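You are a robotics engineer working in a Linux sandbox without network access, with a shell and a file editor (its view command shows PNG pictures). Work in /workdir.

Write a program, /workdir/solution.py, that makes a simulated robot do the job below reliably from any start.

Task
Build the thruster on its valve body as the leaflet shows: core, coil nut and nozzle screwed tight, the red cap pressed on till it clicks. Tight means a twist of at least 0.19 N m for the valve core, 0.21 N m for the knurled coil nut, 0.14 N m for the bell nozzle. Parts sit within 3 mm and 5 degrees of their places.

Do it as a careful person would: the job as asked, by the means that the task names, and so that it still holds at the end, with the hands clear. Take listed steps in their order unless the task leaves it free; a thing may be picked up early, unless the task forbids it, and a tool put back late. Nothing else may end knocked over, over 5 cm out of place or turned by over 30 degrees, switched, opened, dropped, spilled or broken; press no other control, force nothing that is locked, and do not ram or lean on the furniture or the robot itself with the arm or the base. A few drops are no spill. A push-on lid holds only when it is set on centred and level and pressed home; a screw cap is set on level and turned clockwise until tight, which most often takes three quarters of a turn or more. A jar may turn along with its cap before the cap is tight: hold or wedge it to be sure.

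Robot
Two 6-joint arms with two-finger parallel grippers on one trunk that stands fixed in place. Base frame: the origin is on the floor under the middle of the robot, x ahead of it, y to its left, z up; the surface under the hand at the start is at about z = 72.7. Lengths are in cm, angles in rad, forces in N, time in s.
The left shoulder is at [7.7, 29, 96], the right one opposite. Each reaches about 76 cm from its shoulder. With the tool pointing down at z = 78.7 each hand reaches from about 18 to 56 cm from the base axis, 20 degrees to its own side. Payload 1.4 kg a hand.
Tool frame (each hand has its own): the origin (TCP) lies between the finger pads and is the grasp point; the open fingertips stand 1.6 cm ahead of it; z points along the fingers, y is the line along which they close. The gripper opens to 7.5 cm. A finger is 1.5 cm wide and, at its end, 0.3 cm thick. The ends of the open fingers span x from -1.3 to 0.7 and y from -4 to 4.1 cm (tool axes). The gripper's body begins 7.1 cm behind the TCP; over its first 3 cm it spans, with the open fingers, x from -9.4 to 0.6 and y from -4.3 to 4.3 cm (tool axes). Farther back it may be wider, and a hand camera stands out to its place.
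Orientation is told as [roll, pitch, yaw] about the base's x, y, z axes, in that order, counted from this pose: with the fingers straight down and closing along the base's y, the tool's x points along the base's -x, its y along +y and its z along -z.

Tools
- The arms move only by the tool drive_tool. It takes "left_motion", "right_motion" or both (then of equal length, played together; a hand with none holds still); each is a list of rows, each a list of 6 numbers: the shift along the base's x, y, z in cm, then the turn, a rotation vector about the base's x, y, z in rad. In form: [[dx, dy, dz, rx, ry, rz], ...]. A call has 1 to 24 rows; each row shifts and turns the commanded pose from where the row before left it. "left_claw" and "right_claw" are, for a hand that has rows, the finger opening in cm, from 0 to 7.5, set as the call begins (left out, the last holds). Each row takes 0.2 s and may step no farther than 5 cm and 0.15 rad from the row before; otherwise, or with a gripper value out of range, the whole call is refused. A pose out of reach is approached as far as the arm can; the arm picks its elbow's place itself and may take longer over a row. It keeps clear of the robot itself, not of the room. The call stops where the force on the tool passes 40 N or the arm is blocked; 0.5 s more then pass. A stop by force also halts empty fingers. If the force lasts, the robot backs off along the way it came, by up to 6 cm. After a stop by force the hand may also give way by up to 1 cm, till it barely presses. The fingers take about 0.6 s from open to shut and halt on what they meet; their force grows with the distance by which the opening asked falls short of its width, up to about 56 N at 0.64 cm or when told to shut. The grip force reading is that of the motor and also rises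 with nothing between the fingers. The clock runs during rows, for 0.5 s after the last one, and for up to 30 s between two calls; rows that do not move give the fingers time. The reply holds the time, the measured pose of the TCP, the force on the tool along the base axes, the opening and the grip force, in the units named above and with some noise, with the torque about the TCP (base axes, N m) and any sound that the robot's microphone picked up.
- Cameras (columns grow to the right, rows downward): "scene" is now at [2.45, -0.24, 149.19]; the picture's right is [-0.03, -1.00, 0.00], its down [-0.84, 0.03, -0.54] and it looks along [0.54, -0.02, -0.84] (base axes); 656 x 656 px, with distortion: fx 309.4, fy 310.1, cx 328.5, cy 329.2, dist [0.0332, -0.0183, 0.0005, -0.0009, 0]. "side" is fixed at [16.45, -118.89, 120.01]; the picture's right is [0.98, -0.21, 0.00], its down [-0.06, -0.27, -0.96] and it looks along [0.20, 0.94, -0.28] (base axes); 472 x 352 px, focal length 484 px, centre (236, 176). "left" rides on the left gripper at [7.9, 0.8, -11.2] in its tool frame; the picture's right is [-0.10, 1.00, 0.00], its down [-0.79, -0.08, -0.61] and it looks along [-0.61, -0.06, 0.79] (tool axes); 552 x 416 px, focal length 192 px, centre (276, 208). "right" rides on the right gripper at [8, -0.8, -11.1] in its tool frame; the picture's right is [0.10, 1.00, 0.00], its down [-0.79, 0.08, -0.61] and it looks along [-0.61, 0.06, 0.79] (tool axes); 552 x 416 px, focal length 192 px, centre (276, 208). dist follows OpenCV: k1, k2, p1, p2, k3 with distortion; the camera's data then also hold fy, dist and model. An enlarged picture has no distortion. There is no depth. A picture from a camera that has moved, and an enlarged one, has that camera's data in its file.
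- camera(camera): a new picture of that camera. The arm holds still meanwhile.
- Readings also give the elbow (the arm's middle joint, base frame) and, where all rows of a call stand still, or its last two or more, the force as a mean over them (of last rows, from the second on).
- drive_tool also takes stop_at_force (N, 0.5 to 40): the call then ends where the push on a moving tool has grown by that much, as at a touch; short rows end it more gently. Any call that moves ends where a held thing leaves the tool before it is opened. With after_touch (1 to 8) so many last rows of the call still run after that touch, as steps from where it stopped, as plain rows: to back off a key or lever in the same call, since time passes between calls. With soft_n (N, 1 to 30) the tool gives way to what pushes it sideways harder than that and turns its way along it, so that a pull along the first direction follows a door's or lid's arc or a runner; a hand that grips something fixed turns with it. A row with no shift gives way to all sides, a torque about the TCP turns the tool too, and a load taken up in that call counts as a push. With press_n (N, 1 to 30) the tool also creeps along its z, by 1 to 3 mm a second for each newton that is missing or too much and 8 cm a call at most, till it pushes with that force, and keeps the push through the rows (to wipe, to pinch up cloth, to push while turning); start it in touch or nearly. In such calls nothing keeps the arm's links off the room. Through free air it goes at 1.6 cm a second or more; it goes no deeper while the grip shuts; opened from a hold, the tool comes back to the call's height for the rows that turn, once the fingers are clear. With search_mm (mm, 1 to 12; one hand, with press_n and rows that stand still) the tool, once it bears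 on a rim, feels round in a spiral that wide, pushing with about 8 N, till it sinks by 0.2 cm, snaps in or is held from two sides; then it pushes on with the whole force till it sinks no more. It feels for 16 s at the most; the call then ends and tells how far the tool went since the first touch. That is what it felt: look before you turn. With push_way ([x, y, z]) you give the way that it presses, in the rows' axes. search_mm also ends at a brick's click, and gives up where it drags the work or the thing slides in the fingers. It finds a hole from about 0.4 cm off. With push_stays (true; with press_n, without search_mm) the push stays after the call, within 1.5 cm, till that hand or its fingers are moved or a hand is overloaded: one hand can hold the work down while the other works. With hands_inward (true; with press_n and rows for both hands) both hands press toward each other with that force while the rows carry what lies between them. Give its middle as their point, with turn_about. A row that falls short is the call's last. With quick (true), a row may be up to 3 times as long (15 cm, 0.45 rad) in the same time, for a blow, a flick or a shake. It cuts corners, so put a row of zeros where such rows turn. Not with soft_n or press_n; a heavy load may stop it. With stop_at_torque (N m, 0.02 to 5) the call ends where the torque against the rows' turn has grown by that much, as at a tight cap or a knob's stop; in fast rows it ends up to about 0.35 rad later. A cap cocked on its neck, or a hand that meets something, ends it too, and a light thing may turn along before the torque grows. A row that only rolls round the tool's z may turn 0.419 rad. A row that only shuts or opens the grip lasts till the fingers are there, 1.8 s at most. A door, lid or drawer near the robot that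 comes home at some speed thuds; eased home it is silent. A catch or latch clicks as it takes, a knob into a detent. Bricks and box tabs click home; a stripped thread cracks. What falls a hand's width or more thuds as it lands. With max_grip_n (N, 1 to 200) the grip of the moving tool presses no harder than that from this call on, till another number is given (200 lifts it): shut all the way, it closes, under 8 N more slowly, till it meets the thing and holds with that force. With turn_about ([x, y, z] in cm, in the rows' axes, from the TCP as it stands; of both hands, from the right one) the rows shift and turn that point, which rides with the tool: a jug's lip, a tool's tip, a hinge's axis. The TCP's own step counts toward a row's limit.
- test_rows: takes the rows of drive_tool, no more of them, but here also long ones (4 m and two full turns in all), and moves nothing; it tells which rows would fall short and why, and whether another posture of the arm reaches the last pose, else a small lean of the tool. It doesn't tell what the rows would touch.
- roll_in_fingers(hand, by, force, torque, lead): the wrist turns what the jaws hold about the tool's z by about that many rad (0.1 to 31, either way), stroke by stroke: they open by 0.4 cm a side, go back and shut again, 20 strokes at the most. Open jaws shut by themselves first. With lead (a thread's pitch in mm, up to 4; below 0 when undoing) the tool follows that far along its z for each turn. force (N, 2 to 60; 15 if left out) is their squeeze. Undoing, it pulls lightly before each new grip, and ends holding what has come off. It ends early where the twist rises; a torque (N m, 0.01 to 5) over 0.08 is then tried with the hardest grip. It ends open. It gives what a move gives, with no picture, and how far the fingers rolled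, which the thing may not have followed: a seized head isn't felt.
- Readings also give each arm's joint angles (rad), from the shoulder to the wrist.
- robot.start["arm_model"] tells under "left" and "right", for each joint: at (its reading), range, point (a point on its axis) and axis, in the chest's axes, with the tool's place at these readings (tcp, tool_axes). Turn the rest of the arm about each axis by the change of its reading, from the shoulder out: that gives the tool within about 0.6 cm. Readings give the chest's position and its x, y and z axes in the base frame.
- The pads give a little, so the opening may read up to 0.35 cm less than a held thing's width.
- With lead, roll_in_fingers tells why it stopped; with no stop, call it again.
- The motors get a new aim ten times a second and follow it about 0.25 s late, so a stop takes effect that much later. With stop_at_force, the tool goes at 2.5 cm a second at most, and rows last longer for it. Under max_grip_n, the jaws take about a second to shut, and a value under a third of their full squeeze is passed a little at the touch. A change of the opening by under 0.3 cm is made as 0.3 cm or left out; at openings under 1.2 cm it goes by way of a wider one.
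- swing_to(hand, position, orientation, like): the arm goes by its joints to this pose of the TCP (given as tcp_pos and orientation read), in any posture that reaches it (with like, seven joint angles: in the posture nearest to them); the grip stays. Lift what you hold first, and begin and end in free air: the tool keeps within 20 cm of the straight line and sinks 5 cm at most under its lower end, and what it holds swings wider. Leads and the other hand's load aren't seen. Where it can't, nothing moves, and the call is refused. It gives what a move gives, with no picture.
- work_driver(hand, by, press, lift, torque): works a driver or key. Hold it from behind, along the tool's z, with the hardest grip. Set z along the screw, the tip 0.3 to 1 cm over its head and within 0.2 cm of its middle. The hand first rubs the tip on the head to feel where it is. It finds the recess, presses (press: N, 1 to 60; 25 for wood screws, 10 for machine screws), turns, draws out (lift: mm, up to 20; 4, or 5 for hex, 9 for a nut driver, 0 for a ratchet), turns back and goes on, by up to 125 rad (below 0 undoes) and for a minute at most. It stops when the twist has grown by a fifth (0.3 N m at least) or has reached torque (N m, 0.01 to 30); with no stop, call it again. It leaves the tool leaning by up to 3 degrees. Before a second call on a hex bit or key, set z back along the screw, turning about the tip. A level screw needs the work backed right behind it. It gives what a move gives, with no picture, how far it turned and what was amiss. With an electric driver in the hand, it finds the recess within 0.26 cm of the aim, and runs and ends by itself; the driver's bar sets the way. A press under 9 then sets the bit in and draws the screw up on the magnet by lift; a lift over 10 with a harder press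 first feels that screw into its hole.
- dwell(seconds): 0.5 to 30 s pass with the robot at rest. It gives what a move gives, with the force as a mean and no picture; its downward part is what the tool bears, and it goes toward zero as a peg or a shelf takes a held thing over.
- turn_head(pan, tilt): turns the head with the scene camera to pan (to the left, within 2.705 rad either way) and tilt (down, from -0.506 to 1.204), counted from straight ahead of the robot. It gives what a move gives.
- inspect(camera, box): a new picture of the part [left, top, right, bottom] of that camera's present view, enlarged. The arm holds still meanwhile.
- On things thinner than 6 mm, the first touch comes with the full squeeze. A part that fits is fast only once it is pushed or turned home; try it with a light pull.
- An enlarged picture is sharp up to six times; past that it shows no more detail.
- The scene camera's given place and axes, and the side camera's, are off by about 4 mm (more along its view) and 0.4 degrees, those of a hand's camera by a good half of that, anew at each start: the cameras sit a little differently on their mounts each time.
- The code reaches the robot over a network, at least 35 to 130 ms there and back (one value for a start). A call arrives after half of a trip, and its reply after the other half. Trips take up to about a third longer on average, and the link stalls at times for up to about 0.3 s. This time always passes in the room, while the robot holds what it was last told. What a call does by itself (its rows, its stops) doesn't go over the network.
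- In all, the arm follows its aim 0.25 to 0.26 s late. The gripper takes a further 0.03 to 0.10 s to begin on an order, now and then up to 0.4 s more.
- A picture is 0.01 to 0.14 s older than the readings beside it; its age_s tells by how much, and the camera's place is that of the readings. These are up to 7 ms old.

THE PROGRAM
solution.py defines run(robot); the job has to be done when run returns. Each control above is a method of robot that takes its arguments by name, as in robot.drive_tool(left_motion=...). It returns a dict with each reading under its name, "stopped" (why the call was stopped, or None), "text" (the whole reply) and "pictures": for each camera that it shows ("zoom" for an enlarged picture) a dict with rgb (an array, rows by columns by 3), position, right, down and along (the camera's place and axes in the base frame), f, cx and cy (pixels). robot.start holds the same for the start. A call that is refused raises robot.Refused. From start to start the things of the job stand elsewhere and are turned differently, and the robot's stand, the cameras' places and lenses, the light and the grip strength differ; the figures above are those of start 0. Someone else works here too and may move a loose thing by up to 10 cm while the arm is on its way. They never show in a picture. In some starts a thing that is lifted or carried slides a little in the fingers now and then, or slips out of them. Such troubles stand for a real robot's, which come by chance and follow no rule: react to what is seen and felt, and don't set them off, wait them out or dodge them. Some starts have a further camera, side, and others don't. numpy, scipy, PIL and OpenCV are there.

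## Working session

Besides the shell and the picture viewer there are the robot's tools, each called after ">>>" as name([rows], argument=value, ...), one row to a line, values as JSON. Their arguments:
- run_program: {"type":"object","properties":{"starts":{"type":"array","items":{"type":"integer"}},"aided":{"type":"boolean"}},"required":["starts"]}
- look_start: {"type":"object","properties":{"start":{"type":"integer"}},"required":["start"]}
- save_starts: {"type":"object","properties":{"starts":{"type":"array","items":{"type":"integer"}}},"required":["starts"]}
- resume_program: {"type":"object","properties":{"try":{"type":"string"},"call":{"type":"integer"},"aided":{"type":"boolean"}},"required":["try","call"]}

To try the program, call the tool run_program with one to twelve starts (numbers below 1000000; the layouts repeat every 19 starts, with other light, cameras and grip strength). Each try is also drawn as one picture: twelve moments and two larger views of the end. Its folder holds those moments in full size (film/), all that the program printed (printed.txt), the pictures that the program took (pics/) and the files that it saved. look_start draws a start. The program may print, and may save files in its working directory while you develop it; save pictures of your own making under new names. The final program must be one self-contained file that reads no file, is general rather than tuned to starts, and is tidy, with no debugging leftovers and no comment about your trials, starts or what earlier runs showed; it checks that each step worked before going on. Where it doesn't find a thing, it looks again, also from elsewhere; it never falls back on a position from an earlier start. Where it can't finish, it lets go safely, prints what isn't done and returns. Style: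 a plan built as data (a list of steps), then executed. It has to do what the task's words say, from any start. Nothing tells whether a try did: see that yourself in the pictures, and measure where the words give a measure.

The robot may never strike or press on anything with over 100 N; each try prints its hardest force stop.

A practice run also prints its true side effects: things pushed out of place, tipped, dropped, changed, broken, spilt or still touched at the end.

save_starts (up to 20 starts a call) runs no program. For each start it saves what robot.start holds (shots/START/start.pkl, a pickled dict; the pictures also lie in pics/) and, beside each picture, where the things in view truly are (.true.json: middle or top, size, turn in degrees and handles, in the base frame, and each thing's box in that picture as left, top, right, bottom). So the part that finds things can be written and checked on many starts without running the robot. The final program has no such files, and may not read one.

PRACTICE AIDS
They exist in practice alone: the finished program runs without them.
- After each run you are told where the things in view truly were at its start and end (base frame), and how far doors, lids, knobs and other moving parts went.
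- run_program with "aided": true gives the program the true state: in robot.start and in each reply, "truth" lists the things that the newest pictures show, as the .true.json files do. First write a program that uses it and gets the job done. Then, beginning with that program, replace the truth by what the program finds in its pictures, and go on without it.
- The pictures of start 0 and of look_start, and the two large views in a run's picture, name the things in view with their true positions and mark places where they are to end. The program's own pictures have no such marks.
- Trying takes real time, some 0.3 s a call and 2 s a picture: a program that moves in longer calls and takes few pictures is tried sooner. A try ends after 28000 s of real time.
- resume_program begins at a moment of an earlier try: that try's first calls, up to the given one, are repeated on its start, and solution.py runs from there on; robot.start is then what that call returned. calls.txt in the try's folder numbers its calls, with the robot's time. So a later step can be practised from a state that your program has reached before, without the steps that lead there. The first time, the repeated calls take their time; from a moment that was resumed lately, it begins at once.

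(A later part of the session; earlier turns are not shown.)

```bash
cd /workdir; cat src/p3_arm.py src/p4_bench.py
```

```text
# ------------------------------------------------------------------ arms

GEAR_PLAY = np.array([1.3, 1.0, 0.7, 0.7, 2.3, 1.4]) * 1e-3
FRICTION_LAG = np.array([10.0, 29.0, 18.0, 28.0, 25.0, 19.0]) * 1e-3
LAG_NOISE = np.array([1.8, 2.5, 3.0, 3.0, 2.5, 2.2]) * 1e-3
STIFFNESS = np.array([80.0, 80.0, 80.0, 10.0, 10.0, 10.0]) * 100
ERROR_SIZES = np.r_[np.array([1.2, 1.0, 1.2, 3.0, 3.0, 3.0]) * DEG, [0.7] * 3, [0.3 * DEG] * 3]
LAG_PER_BURDEN, SAG_PER_BURDEN = 1.5e-3, 0.7e-3
ROW_LIMIT = np.array([4.8, 0.145])
GRASP_POINT, FINGERTIPS = np.array([0.2, 0.0, 1.3]), np.array([(0.6, 0, 1.6), (-0.7, 0, 1.6)])
OPEN, HARDEST = 7.5, 200


def finger_thickness(z):
    return np.clip(0.78 - 0.3 * z, 0.3, 2.3)


def burden(joints):
    """How much more of the arm's own weight than at a middling reach bears on each joint, in N m."""
    _, shoulder, elbow = joints[:3]
    return np.eye(6)[1] * (8.9 * np.sin(shoulder) + 5.4 * np.sin(shoulder + elbow - FOREARM_KINK) - 9.5)


def stride(a, b):
    step = twist(a, b)
    return np.array([np.linalg.norm(step[:3]), np.linalg.norm(step[3:])])


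class Arm:
    """One arm. It makes up for the friction and the play of its joints, and for the errors of its
    readings, which it learns from pictures of the valve body."""

    def __init__(self, robot, side):
        self.robot, self.side, self.sign = robot, side, 1 if side == "left" else -1
        self.base = np.array([6.0, 30.0 * self.sign, 96.0])
        self.errors, self.sightings = np.zeros(12), []
        self.command = self.read_pose(robot.start)
        self.eye = Camera(robot, side)
        self.lens, self.lens_quality = inverse(self.command) @ self.eye.whole.pose, 0.45
        self.links = backward(shifted(self.command, -self.base))
        self.goal, self.way, self.lag = self.links, np.zeros(6), FRICTION_LAG.copy()
        self.doubt = np.array([np.diag([0.012, 0.2 * lag]) ** 2 for lag in FRICTION_LAG])
        self.claw, self.gap, self.load, self.torque = OPEN, OPEN, 0.0, 0.0
        self.stopped = self.heard = None

    def read_pose(self, reply):
        axes = Rotation.from_euler("xyz", reply[self.side + "_orientation"]).as_matrix() @ FINGERS_DOWN
        return pose(axes, reply[self.side + "_tcp_pos"])

    @property
    def joints(self):
        return self.links + self.errors[:6]

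    @property
    def tool(self):
        return self.tool_at(self.joints)

    @property
    def camera(self):
        return self.camera_at(self.links, self.errors)

    @property
    def aim(self):
        return backward(shifted(self.command, -self.base)) + self.errors[:6]

    def tool_at(self, joints):
        return shifted(forward(joints), self.base + self.errors[6:9])

    def joints_for(self, poses):
        poses = np.array(poses)
        poses[..., :3, 3] -= self.base + self.errors[6:9]
        return backward(poses)

    def room(self, joints):
        """How far the joints are from their nearest limit."""
        read = joints - self.errors[:6]
        return np.minimum(read - JOINT_LOW, JOINT_HIGH - read).min(-1)

    def camera_at(self, links, errors):
        tool = shifted(forward(links + errors[:6]), self.base + errors[6:9])
        return tool @ turned(self.lens, errors[9:], GRASP_POINT)

    def see_fingers(self):
        """Finds out where the camera truly sits on the hand, from where it sees the open fingers."""
        tool, outline = self.tool, finger_outline(self.gap)
        picture = self.look(apply(tool, outline.lines), 1.0)
        sight = unit(apply(tool, GRASP_POINT) - picture.pose[:3, 3])
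        match = picture.locate(outline, [shifted(tool, depth * sight) for depth in np.linspace(-1.2, 1.2, 9)],
                               Leeway(sight, 0.6, 0.5, 0.1 * DEG, 0.3 * DEG), tries=5)
        note('fingers', self.side, match.quality, tool[:3, :3].T @ twist(tool, match.pose)[:3], show=(picture, outline, match.pose))
        if match.quality > self.lens_quality:
            self.lens = turned(inverse(match.pose) @ picture.pose, -self.errors[9:], GRASP_POINT)
            self.lens_quality = match.quality

    def learn(self, place, seen):
        """Takes in that a thing at a known place was seen at this pose in the camera's frame."""
        def misfit(scaled):
            rows = [scaled]
            for links, known, there in self.sightings:
                off = twist(there, inverse(self.camera_at(links, scaled * ERROR_SIZES)) @ known)
                rows.append(off / (0.08, 0.08, 0.12, 0.3 * DEG, 0.3 * DEG, 0.3 * DEG))
            return np.concatenate(rows)

        self.sightings.append((self.links, place, seen))
        self.errors = least_squares(misfit, self.errors / ERROR_SIZES, loss="soft_l1", f_scale=3.0).x * ERROR_SIZES

    def look(self, points, rim):
        """An enlarged picture of these points and of rim cm round them."""
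        return self.eye.picture(points, rim, self.camera)

    # -------------------------------------------------------------- motion

    def drive(self, aims, **options):
        """Sends the aims for the joints, one or more rows for each, and reads where the arm has got to."""
        rows, last = [], self.command
        for aim in np.clip(np.array(aims) - self.errors[:6], JOINT_LOW + 0.005, JOINT_HIGH - 0.005):
            target = shifted(forward(aim), self.base)
            count = int((stride(last, target) / ROW_LIMIT).max()) + 1
            rows += [twist(last, target) / count] * count
            last = target
        for first in range(0, len(rows), 24):
            chunk = rows[first:first + 24]
            reply = self.robot.drive_tool(**{self.side + "_motion": [row.tolist() for row in chunk],
                                             self.side + "_claw": self.claw}, **options)
            for row in chunk:
                self.command = pose(rot(row[3:]) @ self.command[:3, :3], self.command[:3, 3] + row[:3])
            self.take(reply)
            if self.stopped or any("out of reach" in key for key in reply):
                self.command = self.read_pose(reply)
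                self.doubt[:, 0, 0] += 0.02 ** 2
                break

    def take(self, reply):
        read = backward(shifted(self.read_pose(reply), -self.base))
        self.links = np.clip(self.links, read - GEAR_PLAY, read + GEAR_PLAY)
        self.gap, self.torque = reply[self.side + "_finger_gap"], reply[self.side + "_torque"][2]
        self.stopped, self.heard = reply["stopped"], str(reply.get("heard"))
        self.reply = reply  # dev

    def bend(self, joints, push=None):
        """How far the soft joints give under the arm's weight, the hand's load and a push."""
        wrench = np.r_[self.load * Z, 0, 0, 0] + (0 if push is None else push)
        return (jacobian(joints).T @ wrench / STIFFNESS if wrench.any() else 0) - SAG_PER_BURDEN * burden(joints)

    def lag_at(self, joints):
        return self.lag + LAG_PER_BURDEN * burden(joints)

    def follow(self, path, push=None, **options):
        """Goes through a path of joint angles. The aim leads each joint by its friction lag. In touch
        with something, it also leads by what it takes to push with a force and a torque (N, N cm)."""
        free, start = push is None, self.joints
        here = start if free else self.goal
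        way = np.clip((self.aim - start - self.bend(start)) / self.lag_at(start), -0.6, 0.6) if free else self.way
        aims, run = [], np.zeros(6)
        for joints in path:
            moves = np.abs(joints - here) > 0.0015
            way = np.where(moves, np.sign(joints - here), way)
            run = np.where(run * way > 0, run, 0) + moves * (joints - here)
            here = np.where(moves, joints, here)
            aims.append(joints + way * self.lag_at(joints) + self.bend(joints, push))
        self.drive(aims, **options)
        self.goal, self.way = (self.joints, 0 * way) if self.stopped else (path[-1], way)
        self.doubt += np.diag([0.008, 0.003]) ** 2 * np.minimum(np.abs(self.joints - start).max() + 0.02, 1.0)
        if free and not self.stopped:
            self.note_lag(run)

    def note_lag(self, run):
        """After a free move: corrects the lag and the belief about the command, for each joint that ran."""
        aim, unbent = self.aim, self.joints + self.bend(self.joints)
        for index in np.flatnonzero(np.abs(run) > 0.003):
            way = np.sign(run[index])
            slope, noise = np.array([1.0, way]), LAG_NOISE[index] * (1.0 if abs(run[index]) > 0.012 else 1.3)
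            surprise = aim[index] - unbent[index] - way * self.lag_at(self.joints)[index]
            self.doubt[index, 0, 0] += 2 * max(abs(surprise) - 2 * noise, 0.0) ** 2
            gain = self.doubt[index] @ slope / (slope @ self.doubt[index] @ slope + noise ** 2)
            self.doubt[index] -= np.outer(gain, slope @ self.doubt[index])
            aim[index] -= gain[0] * surprise
            self.lag[index] += gain[1] * surprise
        self.lag = np.clip(self.lag, 0.5 * FRICTION_LAG, 1.7 * FRICTION_LAG)
        slack = self.lag_at(self.joints) + 4 * LAG_NOISE
        aim = np.clip(aim, unbent - slack, unbent + slack)
        self.command = shifted(forward(aim - self.errors[:6]), self.base)

    @staticmethod
    def paced(path, speed):
        """Times a finely divided path: up to speed cm a row, with a soft start and a slow end."""
        poses = [forward(joints) for joints in path]
        steps = [max((stride(a, b) * (1, 30)).max(), 25 * np.abs(change).max())
                 for a, b, change in zip(poses, poses[1:], np.diff(path, axis=0))]
        along = np.r_[0, np.cumsum(steps)]
        marks = [0.0]
        while marks[-1] < along[-1]:
            left = along[-1] - marks[-1]
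            marks.append(marks[-1] + min(speed, 1.2 + marks[-1], 0.25 + 0.45 * left))
        marks = np.array(marks[1:] or [0.0]) * along[-1] / max(marks[-1], 1e-9)
        return np.array([np.interp(marks, along, column) for column in np.transpose(path)]).T

    def line(self, start, end):
        count = int((stride(start, end) / (0.7, 0.03)).max()) + 1
        return self.joints_for([between(start, end, index / count) for index in range(count + 1)])

    def go_straight(self, target, speed=2.0, **options):
        self.follow(self.paced(self.line(self.tool, target), speed), **options)

    def nudge(self, target, point, within):
        """Takes a point of the tool a small step to its place. A joint that starts to move jumps a little,
        most so when it turns back, so only those joints are used whose step is worth that."""
        weight = 1 / np.r_[within, 1.0 * DEG, 1.0 * DEG, 8 * DEG]
        at = pose(place=point)
        here = self.tool @ at
        off = weight * twist(here, target @ at)
        slopes = weight[:, None] * np.array([twist(here, self.tool_at(self.joints + step) @ at)
                                             for step in 1e-4 * np.eye(6)]).T / 1e-4
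        best, least = None, 0.9 * off @ off - 0.5
        for used in itertools.product((False, True), repeat=6):
            part = slopes * used
            step = np.linalg.solve(part.T @ part + 400 * np.eye(6), part.T @ off)
            scatter = LAG_NOISE * np.where(step * self.way > 0, 1.0, 1.5)
            cost = np.sum((part @ step - off) ** 2) + np.sum((part * scatter) ** 2)
            if cost < least:
                best, least = step, cost
        if best is not None:
            self.follow([self.joints + best] * 2)
        return best is not None

    def settle(self, target, point, within=(0.05, 0.05, 0.15), tries=4):
        for _ in range(tries):
            if not self.nudge(target, point, within):
                return

    def grip(self, opening, force=HARDEST):
        aim = self.aim - self.bend(self.joints)
        self.claw, self.load = opening, 0.0
        self.drive([aim], max_grip_n=force)

    def hides(self, points):
        """Which of the points lie within the hand."""
        x, y, z = np.moveaxis(apply(inverse(self.tool), points), -1, 0)
        depth = np.abs(y) - self.gap / 2
        finger = (z < 1.7) & (x > z - 2.4) & (depth > 0.02) & (depth < finger_thickness(z) + 0.1)
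        return (x < 0.7) & (finger | ((z < -5.6) & (x > -9.5) & (np.abs(y) < 4.5)))
# ------------------------------------------------------------------ the parts

TABLE = 72.7


@dataclass(frozen=True, eq=False)
class Part:
    """A part of the thruster.

    rests are the tilts in degrees at which it can lie on the table, the likeliest first, and lays those at which
    it may be laid down. seat is the height of its foot over the table once it is mounted. The spot at the height
    hold on its axis is held at the point pad of the tool, whose z makes an angle within leans with that axis.
    The fingers may be too high or too low by slack.
    """
    name: str
    shape: Shape
    colour: str
    rests: tuple
    seat: float
    hold: float
    squeeze: float
    weight: float = 0.1
    thread: float = 0.0
    lays: tuple = (0, 90)
    leans: tuple = (20, 60)
    pad: tuple = tuple(GRASP_POINT)
    slack: float = 0.2

    @property
    def profile(self):
        return self.shape.solids[0][2]

    @property
    def height(self):
        return self.profile[-1, 1]

    @property
    def radius(self):
        return self.profile[:, 0].max()

    @property
    def width(self):
        return 2 * self.radius

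    @property
    def opening(self):
        return self.width + 1.8

    @property
    def perch(self):
        """The height of its foot where it comes to rest before it is screwed down."""
        return self.seat + self.thread

    def middle(self, where):
        return apply(where, self.height / 2 * Z)

    def held_spot(self, where):
        return apply(where, self.hold * Z)

    def flipped(self, where):
        return turned(where, np.pi * where[:3, 1], self.middle(where))

    def hand(self, where, axes):
        """Tool poses with these axes that hold it where it is. On its side, the fingertips reach well past its axis."""
        past = -((FINGERTIPS - self.pad) @ axes[..., 2, :, None]).min(-2)
        return poses_at(axes, self.held_spot(where) - axes @ self.pad - lies(where) * np.maximum(0.7 - past, 0) * Z)

    def resting(self, place, tilt, azimuth=0.0):
        """Its pose on the table with its middle over a place."""
        axes = rot(azimuth * Z) @ rot(tilt * DEG * Y)
        lowest = (self.profile[:, 1] * axes[2, 2] - self.profile[:, 0] * abs(axes[2, 0])).min()
        return pose(axes, np.r_[place[:2] - self.height / 2 * axes[:2, 2], TABLE - lowest])

    def balls(self, where):
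        """Balls (x, y, z, radius) that about fill it."""
        heights = np.linspace(min(self.radius, self.height / 2), self.height - min(0.8, self.height / 2),
                              int(self.height / 2) + 1)
        radii = [self.profile[np.abs(self.profile[:, 1] - z) < 1.7, 0].max() + 0.2 for z in heights]
        return np.c_[apply(where, heights[:, None] * Z), radii]


FILTER = Part("filter", FILTER_SHAPE, "brown", (0, 90), seat=3.4, hold=2.05, squeeze=20, leans=(20, 55))
CORE = Part("valve core", CORE_SHAPE, "steel", (106, 90, 0), seat=3.4, hold=2.2, squeeze=HARDEST, weight=1.6,
            thread=0.5, lays=(106,), leans=(35, 65), pad=(-0.3, 0, 0.9), slack=0.4)
COIL = Part("coil", COIL_SHAPE, "blue", (0, 90), seat=6.72, hold=1.4, squeeze=30, weight=0.5)
SHIELD = Part("shield", SHIELD_SHAPE, "yellow", (0, 180, 90), seat=7.97, hold=1.0, squeeze=20, lays=(0,))
NUT = Part("coil nut", NUT_SHAPE, "black", (0, 180, 90), seat=9.88, hold=0.85, squeeze=40, thread=1.0, lays=(0, 95))
NOZZLE = Part("nozzle", NOZZLE_SHAPE, "steel", (80, 0, 180), seat=11.45, hold=5.0, squeeze=HARDEST, weight=0.4,
              thread=0.3, lays=(80,), leans=(30, 60), pad=(-0.25, 0, 0.4), slack=0.4)
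CAP = Part("cap", CAP_SHAPE, "red", (0, 180, 90), seat=15.9, hold=1.0, squeeze=35, lays=(0,))
PARTS = (CAP, COIL, SHIELD, FILTER, NUT, CORE, NOZZLE)


# ------------------------------------------------------------------ the bench

WORK_AREAS, MAT_MIDDLE = (((18, 2), (72, 64)), ((18, -50), (72, 12))), ((26, -30), (50, 30))
HEAD_TURNS = ((0.0, 0.85), (0.35, 0.95), (-0.35, 0.95))


def on_table(x, y, yaw=0.0):
    return pose(rot(yaw * Z), (x, y, TABLE))


def corners(low, high, z=TABLE):
    return np.array([(x, y, z) for x in (low[0], high[0]) for y in (low[1], high[1])])


def tilt_of(where):
    return np.arccos(np.clip(where[2, 2], -1, 1))


def lies(where):
    """Whether a part is on its side."""
    return abs(where[2, 2]) < 0.9


class MatView:
    """A picture of the mat, with its pixels sorted by colour. The mat fills most of the bare area."""

    def __init__(self, picture, bare):
        self.picture = picture
        self.scale = 0.8 * picture.focal / (picture.pose[2, 3] - TABLE)
        mat = np.median(picture.soft[picture.region(bare)], axis=0)
        red, green, blue = np.moveaxis((picture.soft + 8) / (mat + 8) * (0.8, 1.0, 1.2), 2, 0)
        light = (red + green + blue) / 3
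        even = cv2.morphologyEx(((np.abs(np.log(blue / red / 1.5)) < 0.2) & (light > 0.5)).astype(np.uint8),
                                cv2.MORPH_OPEN, np.ones((15, 15)))
        _, labels, stats, _ = cv2.connectedComponentsWithStats(even)
        self.mat = labels == 1 + stats[1:, cv2.CC_STAT_AREA].argmax()
        self.free = cv2.fillConvexPoly(np.zeros_like(even), cv2.convexHull(cv2.findNonZero(np.uint8(self.mat))), 1)
        self.free = cv2.dilate(self.free, np.ones((int(4 * self.scale),) * 2)).astype(bool)
        self.rule_out(corners((10, -120), (100, -49)))
        self.tints = {"red": (red > 1.45 * green) & (red > 1.4 * blue),
                      "blue": (blue > 1.45 * green) & (blue > 1.7 * red),
                      "yellow": (green > 1.15 * blue) & (red < 1.6 * green) & (red > 0.85 * green),
                      "brown": (red > 1.1 * green) & (red < 1.8 * green) & (red > 1.3 * blue)}
        plain = ~np.any(list(self.tints.values()), axis=0)
        around = cv2.medianBlur(np.uint8(np.clip(100 * light, 1, 255)), int(4.5 * self.scale) * 2 + 1) / 100
        rough = cv2.morphologyEx(light.astype(np.float32), cv2.MORPH_GRADIENT, np.ones((5, 5))) > 0.25 * around
        self.tints.update(black=plain & (light < 0.62 * around), steel=plain & (rough | (light < 0.6 * around)))

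    def left_edge(self):
        return np.percentile(self.picture.at_height(np.argwhere(self.mat)[::20, ::-1], TABLE)[:, 1], 99.5)

    def rule_out(self, points):
        self.free &= ~self.picture.region(points)

    def keep_within(self, points):
        self.free &= self.picture.region(points)

    def spots(self, part):
        """Yields (share, place) wherever the part's colour gathers."""
        tinted = (self.tints[part.colour] & self.free).astype(np.float32)
        share = cv2.GaussianBlur(tinted, (0, 0), 0.6 * part.radius * self.scale)
        for row, column in np.argwhere((share >= cv2.dilate(share, np.ones((25, 25)))) & (share > 0.12)):
            yield share[row, column], self.picture.at_height((column, row), TABLE + 1.5)

    def check(self, part, poses, reach):
        """A match that rests on the table, whose quality tells how well both the edges and the colour agree."""
        picture = self.picture
        match = picture.locate(part.shape, poses, Leeway(Z, reach, 0.2, 2 * DEG, 10 * DEG))
        hull = apply(match.pose, part.shape.hull())
        pixels, region = picture.pixels(apply(inverse(picture.pose), hull)), picture.region(hull)
        if (pixels < 0).any() or (pixels > picture.size).any() or self.free[region].mean() < 0.6:
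            return Match(match.pose, 0.0)
        tilt = min(part.rests, key=lambda rest: abs(rest * DEG - tilt_of(match.pose)))
        pixel = picture.pixels(apply(inverse(picture.pose), part.middle(match.pose)))
        place = picture.at_height(pixel, part.middle(part.resting(Z, tilt))[2])
        return Match(part.resting(place, tilt, heading(match.pose[:3, 2])),
                     match.quality * min(self.tints[part.colour][region].mean() / 0.25, 1.0))


class Bench:
    """What is known of the bench: the valve body with what is on it, the leaflet and the loose parts."""

    def __init__(self, robot):
        self.eye = Camera(robot, "scene")
        self.body = self.leaflet = self.left_edge = None
        self.mounted, self.loose = {}, {}
        self.scores = {}  # dev

    @property
    def stack(self):
        shape = BODY
        for part, height in self.mounted.items():
            shape = shape.carrying(part.shape, height)
        return shape

    @property
    def top(self):
        return max([BOSS_TOP] + [height + part.height for part, height in self.mounted.items()])

    def find_fixtures(self):
        """Finds the valve body and the leaflet, if need be with the head turned another way."""
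        turns = list(HEAD_TURNS)
        while not self.see_fixtures():
            if not turns:
                raise Trouble("the valve body or the leaflet is not to be seen")
            self.eye.turn(*turns.pop(0))

    def see_fixtures(self):
        """Looks for both, first roughly and then closely, and tells whether they are there."""
        wide = self.eye.picture(np.vstack([corners((30, -35), (80, 55)), (90, 10, 100)]), 0)
        found = []
        for shape, xs, ys, yaws, step in ((BODY, (36, 72), (-24, 25), (-6, 7), 6),
                                          (LEAFLET, (50, 82), (-12, 43), (-24, 25), 6)):
            guesses = [on_table(x, y, yaw * DEG) for x in range(*xs, step) for y in range(*ys, step)
                       for yaw in range(*yaws, 4)]
            found.append(wide.locate(shape, guesses, Leeway(Z, step / 2, 0.2, 0.5 * DEG, 3 * DEG), tries=6))
        close = self.eye.picture(found[0].pose[:3, 3] + 2 * Z, 9)
        body = close.locate(BODY, [found[0].pose @ pose(rot(yaw * DEG * Z)) for yaw in range(-3, 4)],
                            Leeway(Z, 1.0, 0.1, 0.2 * DEG, 3 * DEG))
        self.body, self.leaflet = (on_table(*m.pose[:2, 3], heading(m.pose[:3, 0])) for m in (body, found[1]))
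        note('fixtures', body.quality, found[1].quality, self.body[:2, 3])
        return body.quality > 0.45 and found[1].quality > 0.3

    def survey(self):
        """Finds the loose parts. Where one was before is tried first, then all spots of its colour.
        Which way round a part lies is hard to see from afar, so one that has not moved is left as it was."""
        views = [MatView(self.eye.picture(corners(*area), 0), corners(*MAT_MIDDLE)) for area in WORK_AREAS]
        self.left_edge = views[0].left_edge()
        before, self.loose = self.loose, {}
        self.search(views, [part for part in PARTS if part not in self.mounted], before, 0.4)
        for part in self.loose.keys() & before.keys():
            now, then = self.loose[part], before[part]
            if now[:3, 2] @ then[:3, 2] < -0.9 and np.linalg.norm(part.middle(now) - part.middle(then)) < 1.0:
                self.loose[part] = then

    def search(self, views, parts, before, quality):
        """Looks for the parts wherever nothing else is known to be, and notes those that match with this quality."""
        taken = [apply(self.body, np.vstack([corners(low, high, z) for z in (1.0, top)]))
                 for low, high, top in (((-2.6, -2.6), (2.6, 2.6), self.top), ((2, -1), (4.5, 1), 3.0))]
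        taken += [apply(self.leaflet, LEAFLET_CORNERS * (1, 1.01, 1))]
        taken += [apply(where, part.shape.hull()) for part, where in self.loose.items()]
        for view, points in itertools.product(views, taken):
            view.rule_out(points)
        for part in parts:
            best = Match(None, 0.0)
            for view, poses, reach in self.guesses(part, views, before.get(part)):
                best = max(best, view.check(part, poses, reach), key=lambda m: m.quality)
                if best.quality > (0.55 if part.colour == "steel" or reach < 1 else 0.7):
                    break
            self.scores[part] = best  # dev
            if best.quality > quality:
                on_plate = BODY.contains(apply(inverse(self.body), part.middle(best.pose)[None]) * (1, 1, 0) + 0.5 * Z)
                self.loose[part] = shifted(best.pose, PLATE_TOP * on_plate * Z)
                for view in views:
                    view.rule_out(apply(best.pose, part.shape.hull()))

    @staticmethod
    def guesses(part, views, before):
        """Yields (view, poses, reach), the likelier ones first."""
        if before is not None:
            yield from ((view, [before], 0.6) for view in views)
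        spots = sorted(((share, view, spot) for view in views for share, spot in view.spots(part)),
                       key=lambda entry: -entry[0])
        for tilt in part.rests:
            for _, view, spot in spots[:14]:
                yield view, [part.resting(spot, tilt, azimuth * DEG)
                             for azimuth in (range(0, 360, 12) if tilt % 180 else [0])], 1.0 + part.height / 3
```

```bash
cd /workdir; cat src/p5_planner.py src/p7_plan.py; cat devtools.py; cat e14.py
```

```text
# ------------------------------------------------------------------ reach and clearance

FINGER_POINTS = np.array([(0.6, -5), (0.6, -3), (0.6, -1.5), (0.6, 0), (0.6, 1.6), (-0.7, 1.6), (-1.5, 0.8), (-2.3, 0),
                          (-3.2, -1), (-4, -2), (-5.1, -3), (-6.2, -4), (-9.7, -5.2), (-1, -1), (-2.5, -3.2)])
HAND_BALLS = np.array([(x, y, -8.6, 2.7) for x in (-7.4, -4.4, -1.4) for y in (-2.6, 2.6)]
                      + [(-4.4, 0, -12.5, 4.0), (-4.4, 0, -17, 4.6), (4, 0, -11.3, 1.9), (8.2, 0, -11.6, 2.9)])
LEANS, AZIMUTHS, ROLLS = np.arange(-75, 71, 5), np.arange(0, 360, 10), np.arange(-20, 21, 10)
ATTITUDES = np.array([[attitude(azimuth * DEG, lean * DEG) for azimuth in AZIMUTHS] for lean in LEANS])
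HOVER, SHOVE, LAYING_COST = 5.0, 6.0, 6.0
TIPPING_TILT, TIPPING_HEIGHT = 55, 6.3
RESTING_PLACES = [np.array([x, y]) for x in (32, 39, 46) for y in (-27, -18, -9, 0, 9, 18, 27)]


def hand_balls(opening):
    """Balls (x, y, z, radius) that stand for the hand, with some room to spare away from the fingertips."""
    x, z = FINGER_POINTS.T
    spare = 0.07 * np.hypot(x - GRASP_POINT[0], z - GRASP_POINT[2])
    return np.vstack([np.c_[x, side * (opening / 2 + face * finger_thickness(z)), z, spare]
                      for side in (-1, 1) for face in (0, 1)] + [HAND_BALLS])


class Space:
    """The room that the things on the bench, without the given loose parts, leave to an arm."""

    def __init__(self, bench, arm, *without):
        self.arm, self.bench = arm, bench
        body = bench.body[:3, 3]
        girth = max([1.45] + [part.radius for part in bench.mounted])
        self.boxes = np.array([(body - (4.5, 6, 0), body + (4.5, 6, PLATE_TOP - 0.4)),
                               ((-20, -60, 60), (16.5, 60, 92)),
                               ((-20, -13, 86), (18.3, 13, 104)),
                               ((36, bench.left_edge + 7, 0), (150, 200, 105)),
                               ((25, -200, 0), (150, -55, TABLE + 10))])
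        self.stack = body + np.array([((-2.2, -2.2, 0), (2.2, 2.2, 3.3)), ((0, -0.8, 0), (4.4, 0.8, 3.0)),
                                      ((-girth, -girth, 0), (girth, girth, bench.top))])
        self.balls = np.vstack([part.balls(where) for part, where in bench.loose.items() if part not in without]
                               + [(*apply(bench.body, (x, y, 0.8)), 0.4) for x, y in SCREWS]
                               + [(6, -30 * arm.sign, 96, 12), (20, -48 * arm.sign, 108, 16)])

    def distance(self, points, at_stack=False):
        """How far each point is from the nearest thing on or beside the table."""
        x, y, z = np.moveaxis(apply(inverse(self.bench.leaflet), points), -1, 0)
        gaps = np.maximum(np.maximum(0.5 * z - 0.866 * x - 0.3, np.abs(y) - 21.3), z - 27)
        for low, high in self.boxes if at_stack else np.vstack([self.boxes, self.stack]):
            gaps = np.minimum(gaps, np.linalg.norm(points - np.clip(points, low, high), axis=-1))
        for ball in self.balls:
            gaps = np.minimum(gaps, np.linalg.norm(points - ball[:3], axis=-1) - ball[3])
        return gaps

    def clearance(self, poses, balls, at_stack=False):
        """For each tool pose, the least distance from the tool's balls to anything. The table may be nearer."""
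        points = balls[:, :3] @ np.swapaxes(poses[..., :3, :3], -1, -2) + poses[..., None, :3, 3]
        return (np.minimum(self.distance(points, at_stack), points[..., 2] - TABLE + 0.6) - balls[:, 3]).min(-1)

    def cost(self, poses, opening, lifts=(0, HOVER), at_stack=False):
        """How awkward each tool pose is, also when lifted: near a joint's limit, near a thing,
        or with the fingers not closing level. It is infinite where the pose cannot be taken."""
        poses = np.array([pose(place=lift * Z) @ poses for lift in lifts])
        room = self.arm.room(self.arm.joints_for(poses)).min(0)
        clear = np.zeros_like(room)
        clear[room > 0.09] = self.clearance(poses[:, room > 0.09], hand_balls(opening), at_stack).min(0)
        flaws = 0.25 / np.maximum(room, 0.09), 0.9 / np.maximum(clear, 0.15), 12 * poses[0, ..., 2, 1]
        return np.where(clear > 0.15, np.square(flaws).sum(0), np.inf)

    def least_bad(self, poses, opening):
        """Like cost, but if none of the poses can be taken, it tells by how much each one misses."""
        costs = self.cost(poses, opening)
        if np.isfinite(costs.min()):
            return costs
        room = self.arm.room(self.arm.joints_for(poses))
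        return -100 * np.minimum(10 * room, self.clearance(poses, hand_balls(opening)))

    def has_room_for(self, part, where):
        return bool(self.distance(part.balls(where)[:, :3]).min() > part.radius + 2.5)

    def blocks_view(self, poses, spot):
        """For each tool pose, whether something would hide a spot from the camera as it hovers over that pose."""
        eyes = (poses @ self.arm.lens)[..., None, :3, 3] + HOVER * Z
        return self.distance(spot + np.linspace(0.15, 0.9, 8)[:, None] * (eyes - spot)).min(-1) < 0.6

    def route(self, target, balls):
        """A path of joint angles to a tool pose: the most direct one that keeps well clear of everything."""
        arm, best, least = self.arm, None, np.inf
        start = arm.tool
        for rise, climb, back in itertools.product((0, 3, 7, 12, 18), (0, 3, 7, 12, 18), (0, 7)):
            detour = 0.02 * (1.3 * rise + climb + back)
            if detour > least:
                continue
            vias = shifted(start, (-back, 0, rise)), shifted(target, (-back, 0, climb))
            leave, arrive = arm.line(start, vias[0]), arm.line(vias[1], target)
            path = np.vstack([leave, np.linspace(leave[-1], arrive[0], 40), arrive])
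            clear = self.clearance(np.array([arm.tool_at(joints) for joints in path]), balls)
            travelled = np.r_[0, np.cumsum(np.abs(np.diff(path, axis=0)).max(1))]
            wanted = np.minimum(3.0, np.minimum(clear[0] + 6 * travelled, clear[-1] + 6 * (travelled[-1] - travelled)))
            room = arm.room(path)
            cost = detour + (wanted - clear).max() + 30 * max(min(room[0], room[-1], 0.08) - room.min(), 0.0)
            if cost < least:
                best, least = path, cost
        return best


# ------------------------------------------------------------------ choosing grasps

@dataclass
class Grasp:
    """A way to take a part off the table. If it is not to be mounted from this hold,
    lay is the pose in which it is laid down elsewhere."""
    cost: float
    part: Part = None
    arm: Arm = None
    axes: np.ndarray = None
    lay: np.ndarray = None


def mounting_costs(space, part):
    """The cost of each lean and azimuth of the hand that brings a part onto the stack."""
    poses = part.hand(raised(space.bench.body, part.perch), ATTITUDES)
    costs = space.cost(poses, part.opening, (0, space.bench.top - part.perch + 2.5), at_stack=True)
    if part.thread:
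        costs = np.max([np.roll(costs, steps, 1) for steps in range(4)], axis=0)
    fit = (LEANS >= part.leans[0]) & (LEANS <= part.leans[1])
    return costs + np.where(fit, ((LEANS - 40) / 20) ** 2, np.inf)[:, None]


def holds(spaces, part, where, rolls=(0,)):
    """The ways to hold a part that rests on the table: (cost, tool axes) for each (arm, lean against its axis).
    If it lies on its side, the hand leans along it, and for more reach may be rolled round it."""
    tilt, found = int(round(tilt_of(where) / DEG / 5)) * 5, {}
    if tilt % 180:
        level = rot(heading(where[:3, 2]) * Z) @ ATTITUDES[:, ::len(AZIMUTHS) // 2]
        axes, tilts = np.hstack([rot(roll * DEG * where[:3, 2]) @ level for roll in rolls]), (tilt, -tilt) * len(rolls)
    else:
        axes, tilts = ATTITUDES, [tilt] * len(AZIMUTHS)
    poses = part.hand(where, axes)
    for space in spaces:
        costs = space.cost(poses, part.opening) + 8 * space.blocks_view(poses, part.middle(where))
        for row, column in sorted(np.argwhere(np.isfinite(costs)), key=lambda at: -costs[tuple(at)]):
            found[space.arm, (LEANS[row] + tilts[column]) % 360] = costs[row, column], axes[row, column]
    return found


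def resting_poses(space, part, tilts):
    """The poses with these tilts in which a part can be laid down, clear of everything."""
    poses = [part.resting(place, tilt, azimuth * DEG) for place, tilt in itertools.product(RESTING_PLACES, tilts)
             for azimuth in (range(0, 360, 30) if tilt else [0])]
    return [where for where in poses if space.has_room_for(part, where)]


def cheapest(grasps):
    return min(grasps, key=lambda grasp: grasp.cost, default=Grasp(np.inf))


def mounting_grasp(bench, arms, part, *without):
    """Works back from the holds that can mount a part to those that can lay it down for a better one."""
    spaces = [Space(bench, arm, part, *without) for arm in arms]
    onward = {(space.arm, lean): (cost, None) for space in spaces
              for lean, cost in zip(LEANS % 360, mounting_costs(space, part).min(1))}

    def best(options):
        return cheapest(Grasp(cost + onward[key][0], part, key[0], axes, onward[key][1])
                        for key, (cost, axes) in options.items() if key in onward)

    here = holds(spaces, part, bench.loose[part], ROLLS)
    if best(here).cost > 2 * LAYING_COST:
        lays = resting_poses(spaces[0], part, part.lays)
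        for lay, options in 3 * [(lay, holds(spaces, part, lay)) for lay in lays]:
            after = best(options).cost + LAYING_COST
            for key, (cost, _) in options.items():
                if cost + after < onward.get(key, (np.inf,))[0]:
                    onward[key] = cost + after, lay
    return best(here)


def moving_grasp(spaces, part, lays):
    """The best way to take a part from where it is to one of these poses."""
    here = holds(spaces, part, spaces[0].bench.loose[part], ROLLS)
    return cheapest(Grasp(here[key][0] + cost + LAYING_COST, part, key[0], here[key][1], lay)
                    for lay in lays for key, (cost, _) in holds(spaces, part, lay).items() if key in here)


def righting_grasp(bench, arms, part):
    """The best way to turn an upturned part over: the hand leans far one way to take it,
    and the other way to tip it out as near the table as it can."""
    spaces = [Space(bench, arm, part) for arm in arms]
    lays = resting_poses(spaces[0], part, [TIPPING_TILT])
    return moving_grasp(spaces, part, [shifted(lay, TIPPING_HEIGHT * Z) for lay in lays])


def clearing_grasp(bench, arms, part, other):
    """The best way to lay another part down, well away from the wanted one and from the stack."""
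    spaces, spot = [Space(bench, arm, other) for arm in arms], part.held_spot(bench.loose[part])
    afterwards = mounting_grasp(bench, arms, part, other).cost
    gap = np.linalg.norm(other.balls(bench.loose[other])[:, :3] - spot, axis=1).min()
    if np.isinf(afterwards):
        if gap > 8:
            return Grasp(np.inf)
        afterwards = 100 + 5 * gap
    lays = [lay for lay in resting_poses(spaces[0], other, other.lays[:1])
            if np.linalg.norm(lay[:3, 3] - spot) > 12 and np.linalg.norm(lay[:3, 3] - bench.body[:3, 3]) > 23]
    grasp = moving_grasp(spaces, other, lays)
    return replace(grasp, cost=grasp.cost + afterwards)


def choose_grasp(bench, arms, part):
    """The best way to take a part or, if another one is too much in the way, to take that away."""
    grasp = mounting_grasp(bench, arms, part)
    if np.isinf(grasp.cost) and bench.loose[part][2, 2] < -0.9:
        grasp = righting_grasp(bench, arms, part)
    if grasp.cost < 3 * LAYING_COST:
        return grasp
    return cheapest([grasp] + [clearing_grasp(bench, arms, part, other) for other in bench.loose if other is not part])


def shoves(bench, arm, part):
    """Yields (cost, first tool pose, shift) for the ways to push a part into the open with shut fingers."""
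    where, beside, around = bench.loose[part], Space(bench, arm), Space(bench, arm, part)
    middle, hull, axes = part.middle(where), apply(where, part.shape.hull()), ATTITUDES[1::2].reshape(-1, 3, 3)
    upper = np.r_[middle[:2], max(middle[2], hull[:, 2].max() - 1.5)]
    for azimuth, higher in itertools.product(range(0, 360, 15), (0.0, 0.7)):
        way = rot(azimuth * DEG * Z) @ X
        marks = np.outer(np.linspace(0, SHOVE, 5), way)
        room = around.distance(middle + 0.8 * marks)
        if room.min() < min(room[0], part.radius) - 0.35:
            continue
        behind = upper + higher * Z + (((hull - middle) @ way).min() - 1.2) * way
        poses = poses_at(axes, behind - axes @ GRASP_POINT)
        costs = np.max([beside.cost(poses, 0)] + [around.cost(pose(place=mark) @ poses, 0) for mark in marks[1:]], 0)
        gain = min(room[-1], 5) + 2 * way[:2] @ unit(np.mean(MAT_MIDDLE, axis=0) - middle[:2])
        yield np.sqrt(costs.min()) + 2 * higher - gain, poses[costs.argmin()], marks[-1]


# ------------------------------------------------------------------ the plan

@dataclass(frozen=True)
class Step:
    words: str
    part: Part
    fasten: Callable = None


ATTEMPTS = 12
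PLAN = [
    Step("set the filter into the valve body", FILTER),
    Step("screw the valve core tight", CORE, partial(Worker.screw, torque=0.19)),
    Step("slide the coil onto the core", COIL),
    Step("set the shield over the coil", SHIELD),
    Step("screw the coil nut tight", NUT, partial(Worker.screw, torque=0.21)),
    Step("screw the bell nozzle tight", NOZZLE, partial(Worker.screw, torque=0.14)),
    Step("press the red cap on till it clicks", CAP, Worker.press),
]


def run(robot):
    worker, steps = Worker(robot), list(PLAN)
    try:
        worker.get_ready()
        while steps:
            worker.carry_out(steps[0])
            print("Done:", steps.pop(0).words)
    except (Trouble, robot.Refused) as trouble:
        print("Stopped:", trouble)
    with suppress(Trouble, robot.Refused):
        worker.withdraw()
    for step in steps:
        print("Not done:", step.words)
import pickle
np.set_printoptions(suppress=True,precision=2,linewidth=220)
DEV={'n':0,'robot':None}
LOG=[]
def log(t):
    with open('log.txt','a') as o: o.write(t+'\n')
_print=print
def print(*a):
    t=' '.join(map(str,a));log(t)
    if not DEV.get('quiet') or t.startswith(('Trouble','Stopped','Not done','SUM')): _print(t[:160])
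def note(*a,show=None,truth=None,mute=False):
    out=[]
    if truth and 'truth' in DEV['robot'].start and DEV.get('truth',True) and not mute:
        truth[0].arm.look(apply(truth[0].bench.body,truth[0].bench.top*Z),7);a=a+('T',tru(truth[1]))
    for v in a:
        if isinstance(v,(float,np.floating)): out.append('%.2f'%v)
        elif isinstance(v,(np.ndarray,list)): out.append('['+' '.join('%.2f'%x for x in np.ravel(v))+']')
        elif v is not None: out.append(str(v))
    r=DEV['robot']
    tag=''
    if show:
        pic,shape,where=show;DEV['n']+=1;tag=' <%02d>'%DEV['n']
        im=pic.rgb.copy();_,px,_=pic.outline(shape,inverse(pic.pose)@where)
        for u,v in px: cv2.circle(im,(int((u-.5)*16),int((v-.5)*16)),10,(255,0,255),-1,cv2.LINE_AA,4)
        cv2.imwrite('s%02d.jpg'%DEV['n'],im[...,::-1],[1,92])
        pickle.dump(dict(what=a[0],png=cv2.imencode('.png',pic.rgb)[1],f=pic.focal,c=pic.centre,pose=pic.pose,where=where,tools=[(x.side,x.tool,x.gap) for x in DEV.get('arms',[])],ctx=DEV['ctx']() if 'ctx' in DEV else None),open('s%02d.pkl'%DEV['n'],'wb'))
    (log if mute else print)('%s%d@%.0f '%('  ' if mute else '',r.calls,r.time)+' '.join(out)+tag)
class Spy:
    def __init__(s,robot): s.r=robot;s.start=robot.start;s.Refused=robot.Refused;s.calls=0;s.time=0;s.truth={};s.pics=0;s.keep(robot.start);DEV['robot']=s
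    def keep(s,r):
        s.time=r.get('time_s',s.time)
        for t in r.get('truth') or []: s.truth[t['name']]=t
    def __getattr__(s,n):
        f=getattr(s.r,n)
        def g(**k):
            r=f(**k);s.calls+=1;s.keep(r)
            if r.get('pictures'): s.pics=s.calls
            if n=='drive_tool':
                with open('drives.pkl','ab') as o: pickle.dump((s.calls,k,{a:b for a,b in r.items() if a not in('pictures','text','truth')},[(x.side,x.load) for x in DEV.get('arms',[])]),o)
            if r.get('heard'): print('   SOUND',s.calls,r['heard'])
            if r.get('stopped') and 'stop_at_torque' not in k: print('   STOP',s.calls,r['stopped'])
            return r
        return g
TN={'filter':'sintered gas filter','valve core':'valve core','coil':'solenoid coil','shield':'coil shield','coil nut':'knurled coil nut','nozzle':'bell nozzle','cap':'nozzle dust cap'}
def tru(part):
    t=DEV['robot'].truth.get(TN[part.name]);return '' if t is None else '%s y%s t%s'%(t['centre'],t['yaw'],t['tilt'])
def _flat(o):
    if isinstance(o,Spy): return('robot',)
    if isinstance(o,Part): return('part',o.name)
    if isinstance(o,Match): return('val',None)
    if type(o).__name__ in('Worker','Bench','Arm','Camera','Picture'): return('obj',type(o).__name__,id(o),{k:_flat(v) for k,v in o.__dict__.items() if k not in('edge_maps','soft')})
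    if isinstance(o,dict): return('dict',[(_flat(k),_flat(v)) for k,v in o.items()])
    if isinstance(o,list): return('list',[_flat(v) for v in o])
    return('val',o)
def _un(t,robot,memo):
    if t[0]=='robot': return robot
    if t[0]=='part': return [p for p in PARTS if p.name==t[1]][0]
    if t[0]=='obj':
        if t[2] not in memo:
            o=memo[t[2]]=object.__new__(globals()[t[1]]);o.__dict__.update({k:_un(v,robot,memo) for k,v in t[3].items()})
        return memo[t[2]]
    if t[0]=='dict': return {_un(k,robot,memo):_un(v,robot,memo) for k,v in t[1]}
    if t[0]=='list': return [_un(v,robot,memo) for v in t[1]]
    return t[1]
def save(w,*extra):
    n=DEV['robot'].calls;pickle.dump((_flat(w),extra),open('state%d.pkl'%n,'wb'));print('STATE',n)
def load(robot,run,n):
    t,extra=pickle.load(open('/workdir/runs/%s/state%d.pkl'%(run,n),'rb'));robot.calls=n;w=_un(t,robot,{});DEV['arms']=w.arms
    return (w,*extra)
RESUME=None
REVERSE=False
DEV['quiet']=True
def run(robot):
    robot=Spy(robot)
    if RESUME: w,=load(robot,*RESUME)
    else: w=Worker(robot);DEV['arms']=w.arms
    DEV['ctx']=lambda:dict(part=w.part and w.part.name,mounted={p.name:h for p,h in w.bench.mounted.items()},body=w.bench.body,truth=dict(robot.truth),stack=w.stack,held=w.held,height=w.height)
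    def saving(f):
        def g(self,*a,**k): save(self);return f(self,*a,**k)
        return g
    Worker.set_on=saving(Worker.set_on)
    if REVERSE:
        def screw2(self,torque):
            Worker.screw(self,torque)
            arm=self.arm;start=arm.tool_at(arm.goal);out=[]
            for a in range(2,31,2):
                path=arm.joints_for([turned(start,a*DEG*Z,self.stack[:3,3])]*2);arm.follow(path,pushing_down(1.0));out.append(arm.torque)
            note('REVERSE',out,truth=(self,self.part))
            Worker.screw(self,torque)
        PLAN[:]=[replace(s,fasten=partial(screw2,**s.fasten.keywords)) if s.part.thread else s for s in PLAN]
    steps=[s for s in PLAN if s.part not in w.bench.mounted]
    try:
        if not RESUME: w.get_ready()
        while steps:
            save(w);w.carry_out(steps[0]);note('DONE',steps[0].part.name,truth=(w,steps.pop(0).part))
    except (Trouble,robot.Refused) as t: print('Stopped:',t)
    w.withdraw()
    for s in steps: print('Not done:',s.words)
```

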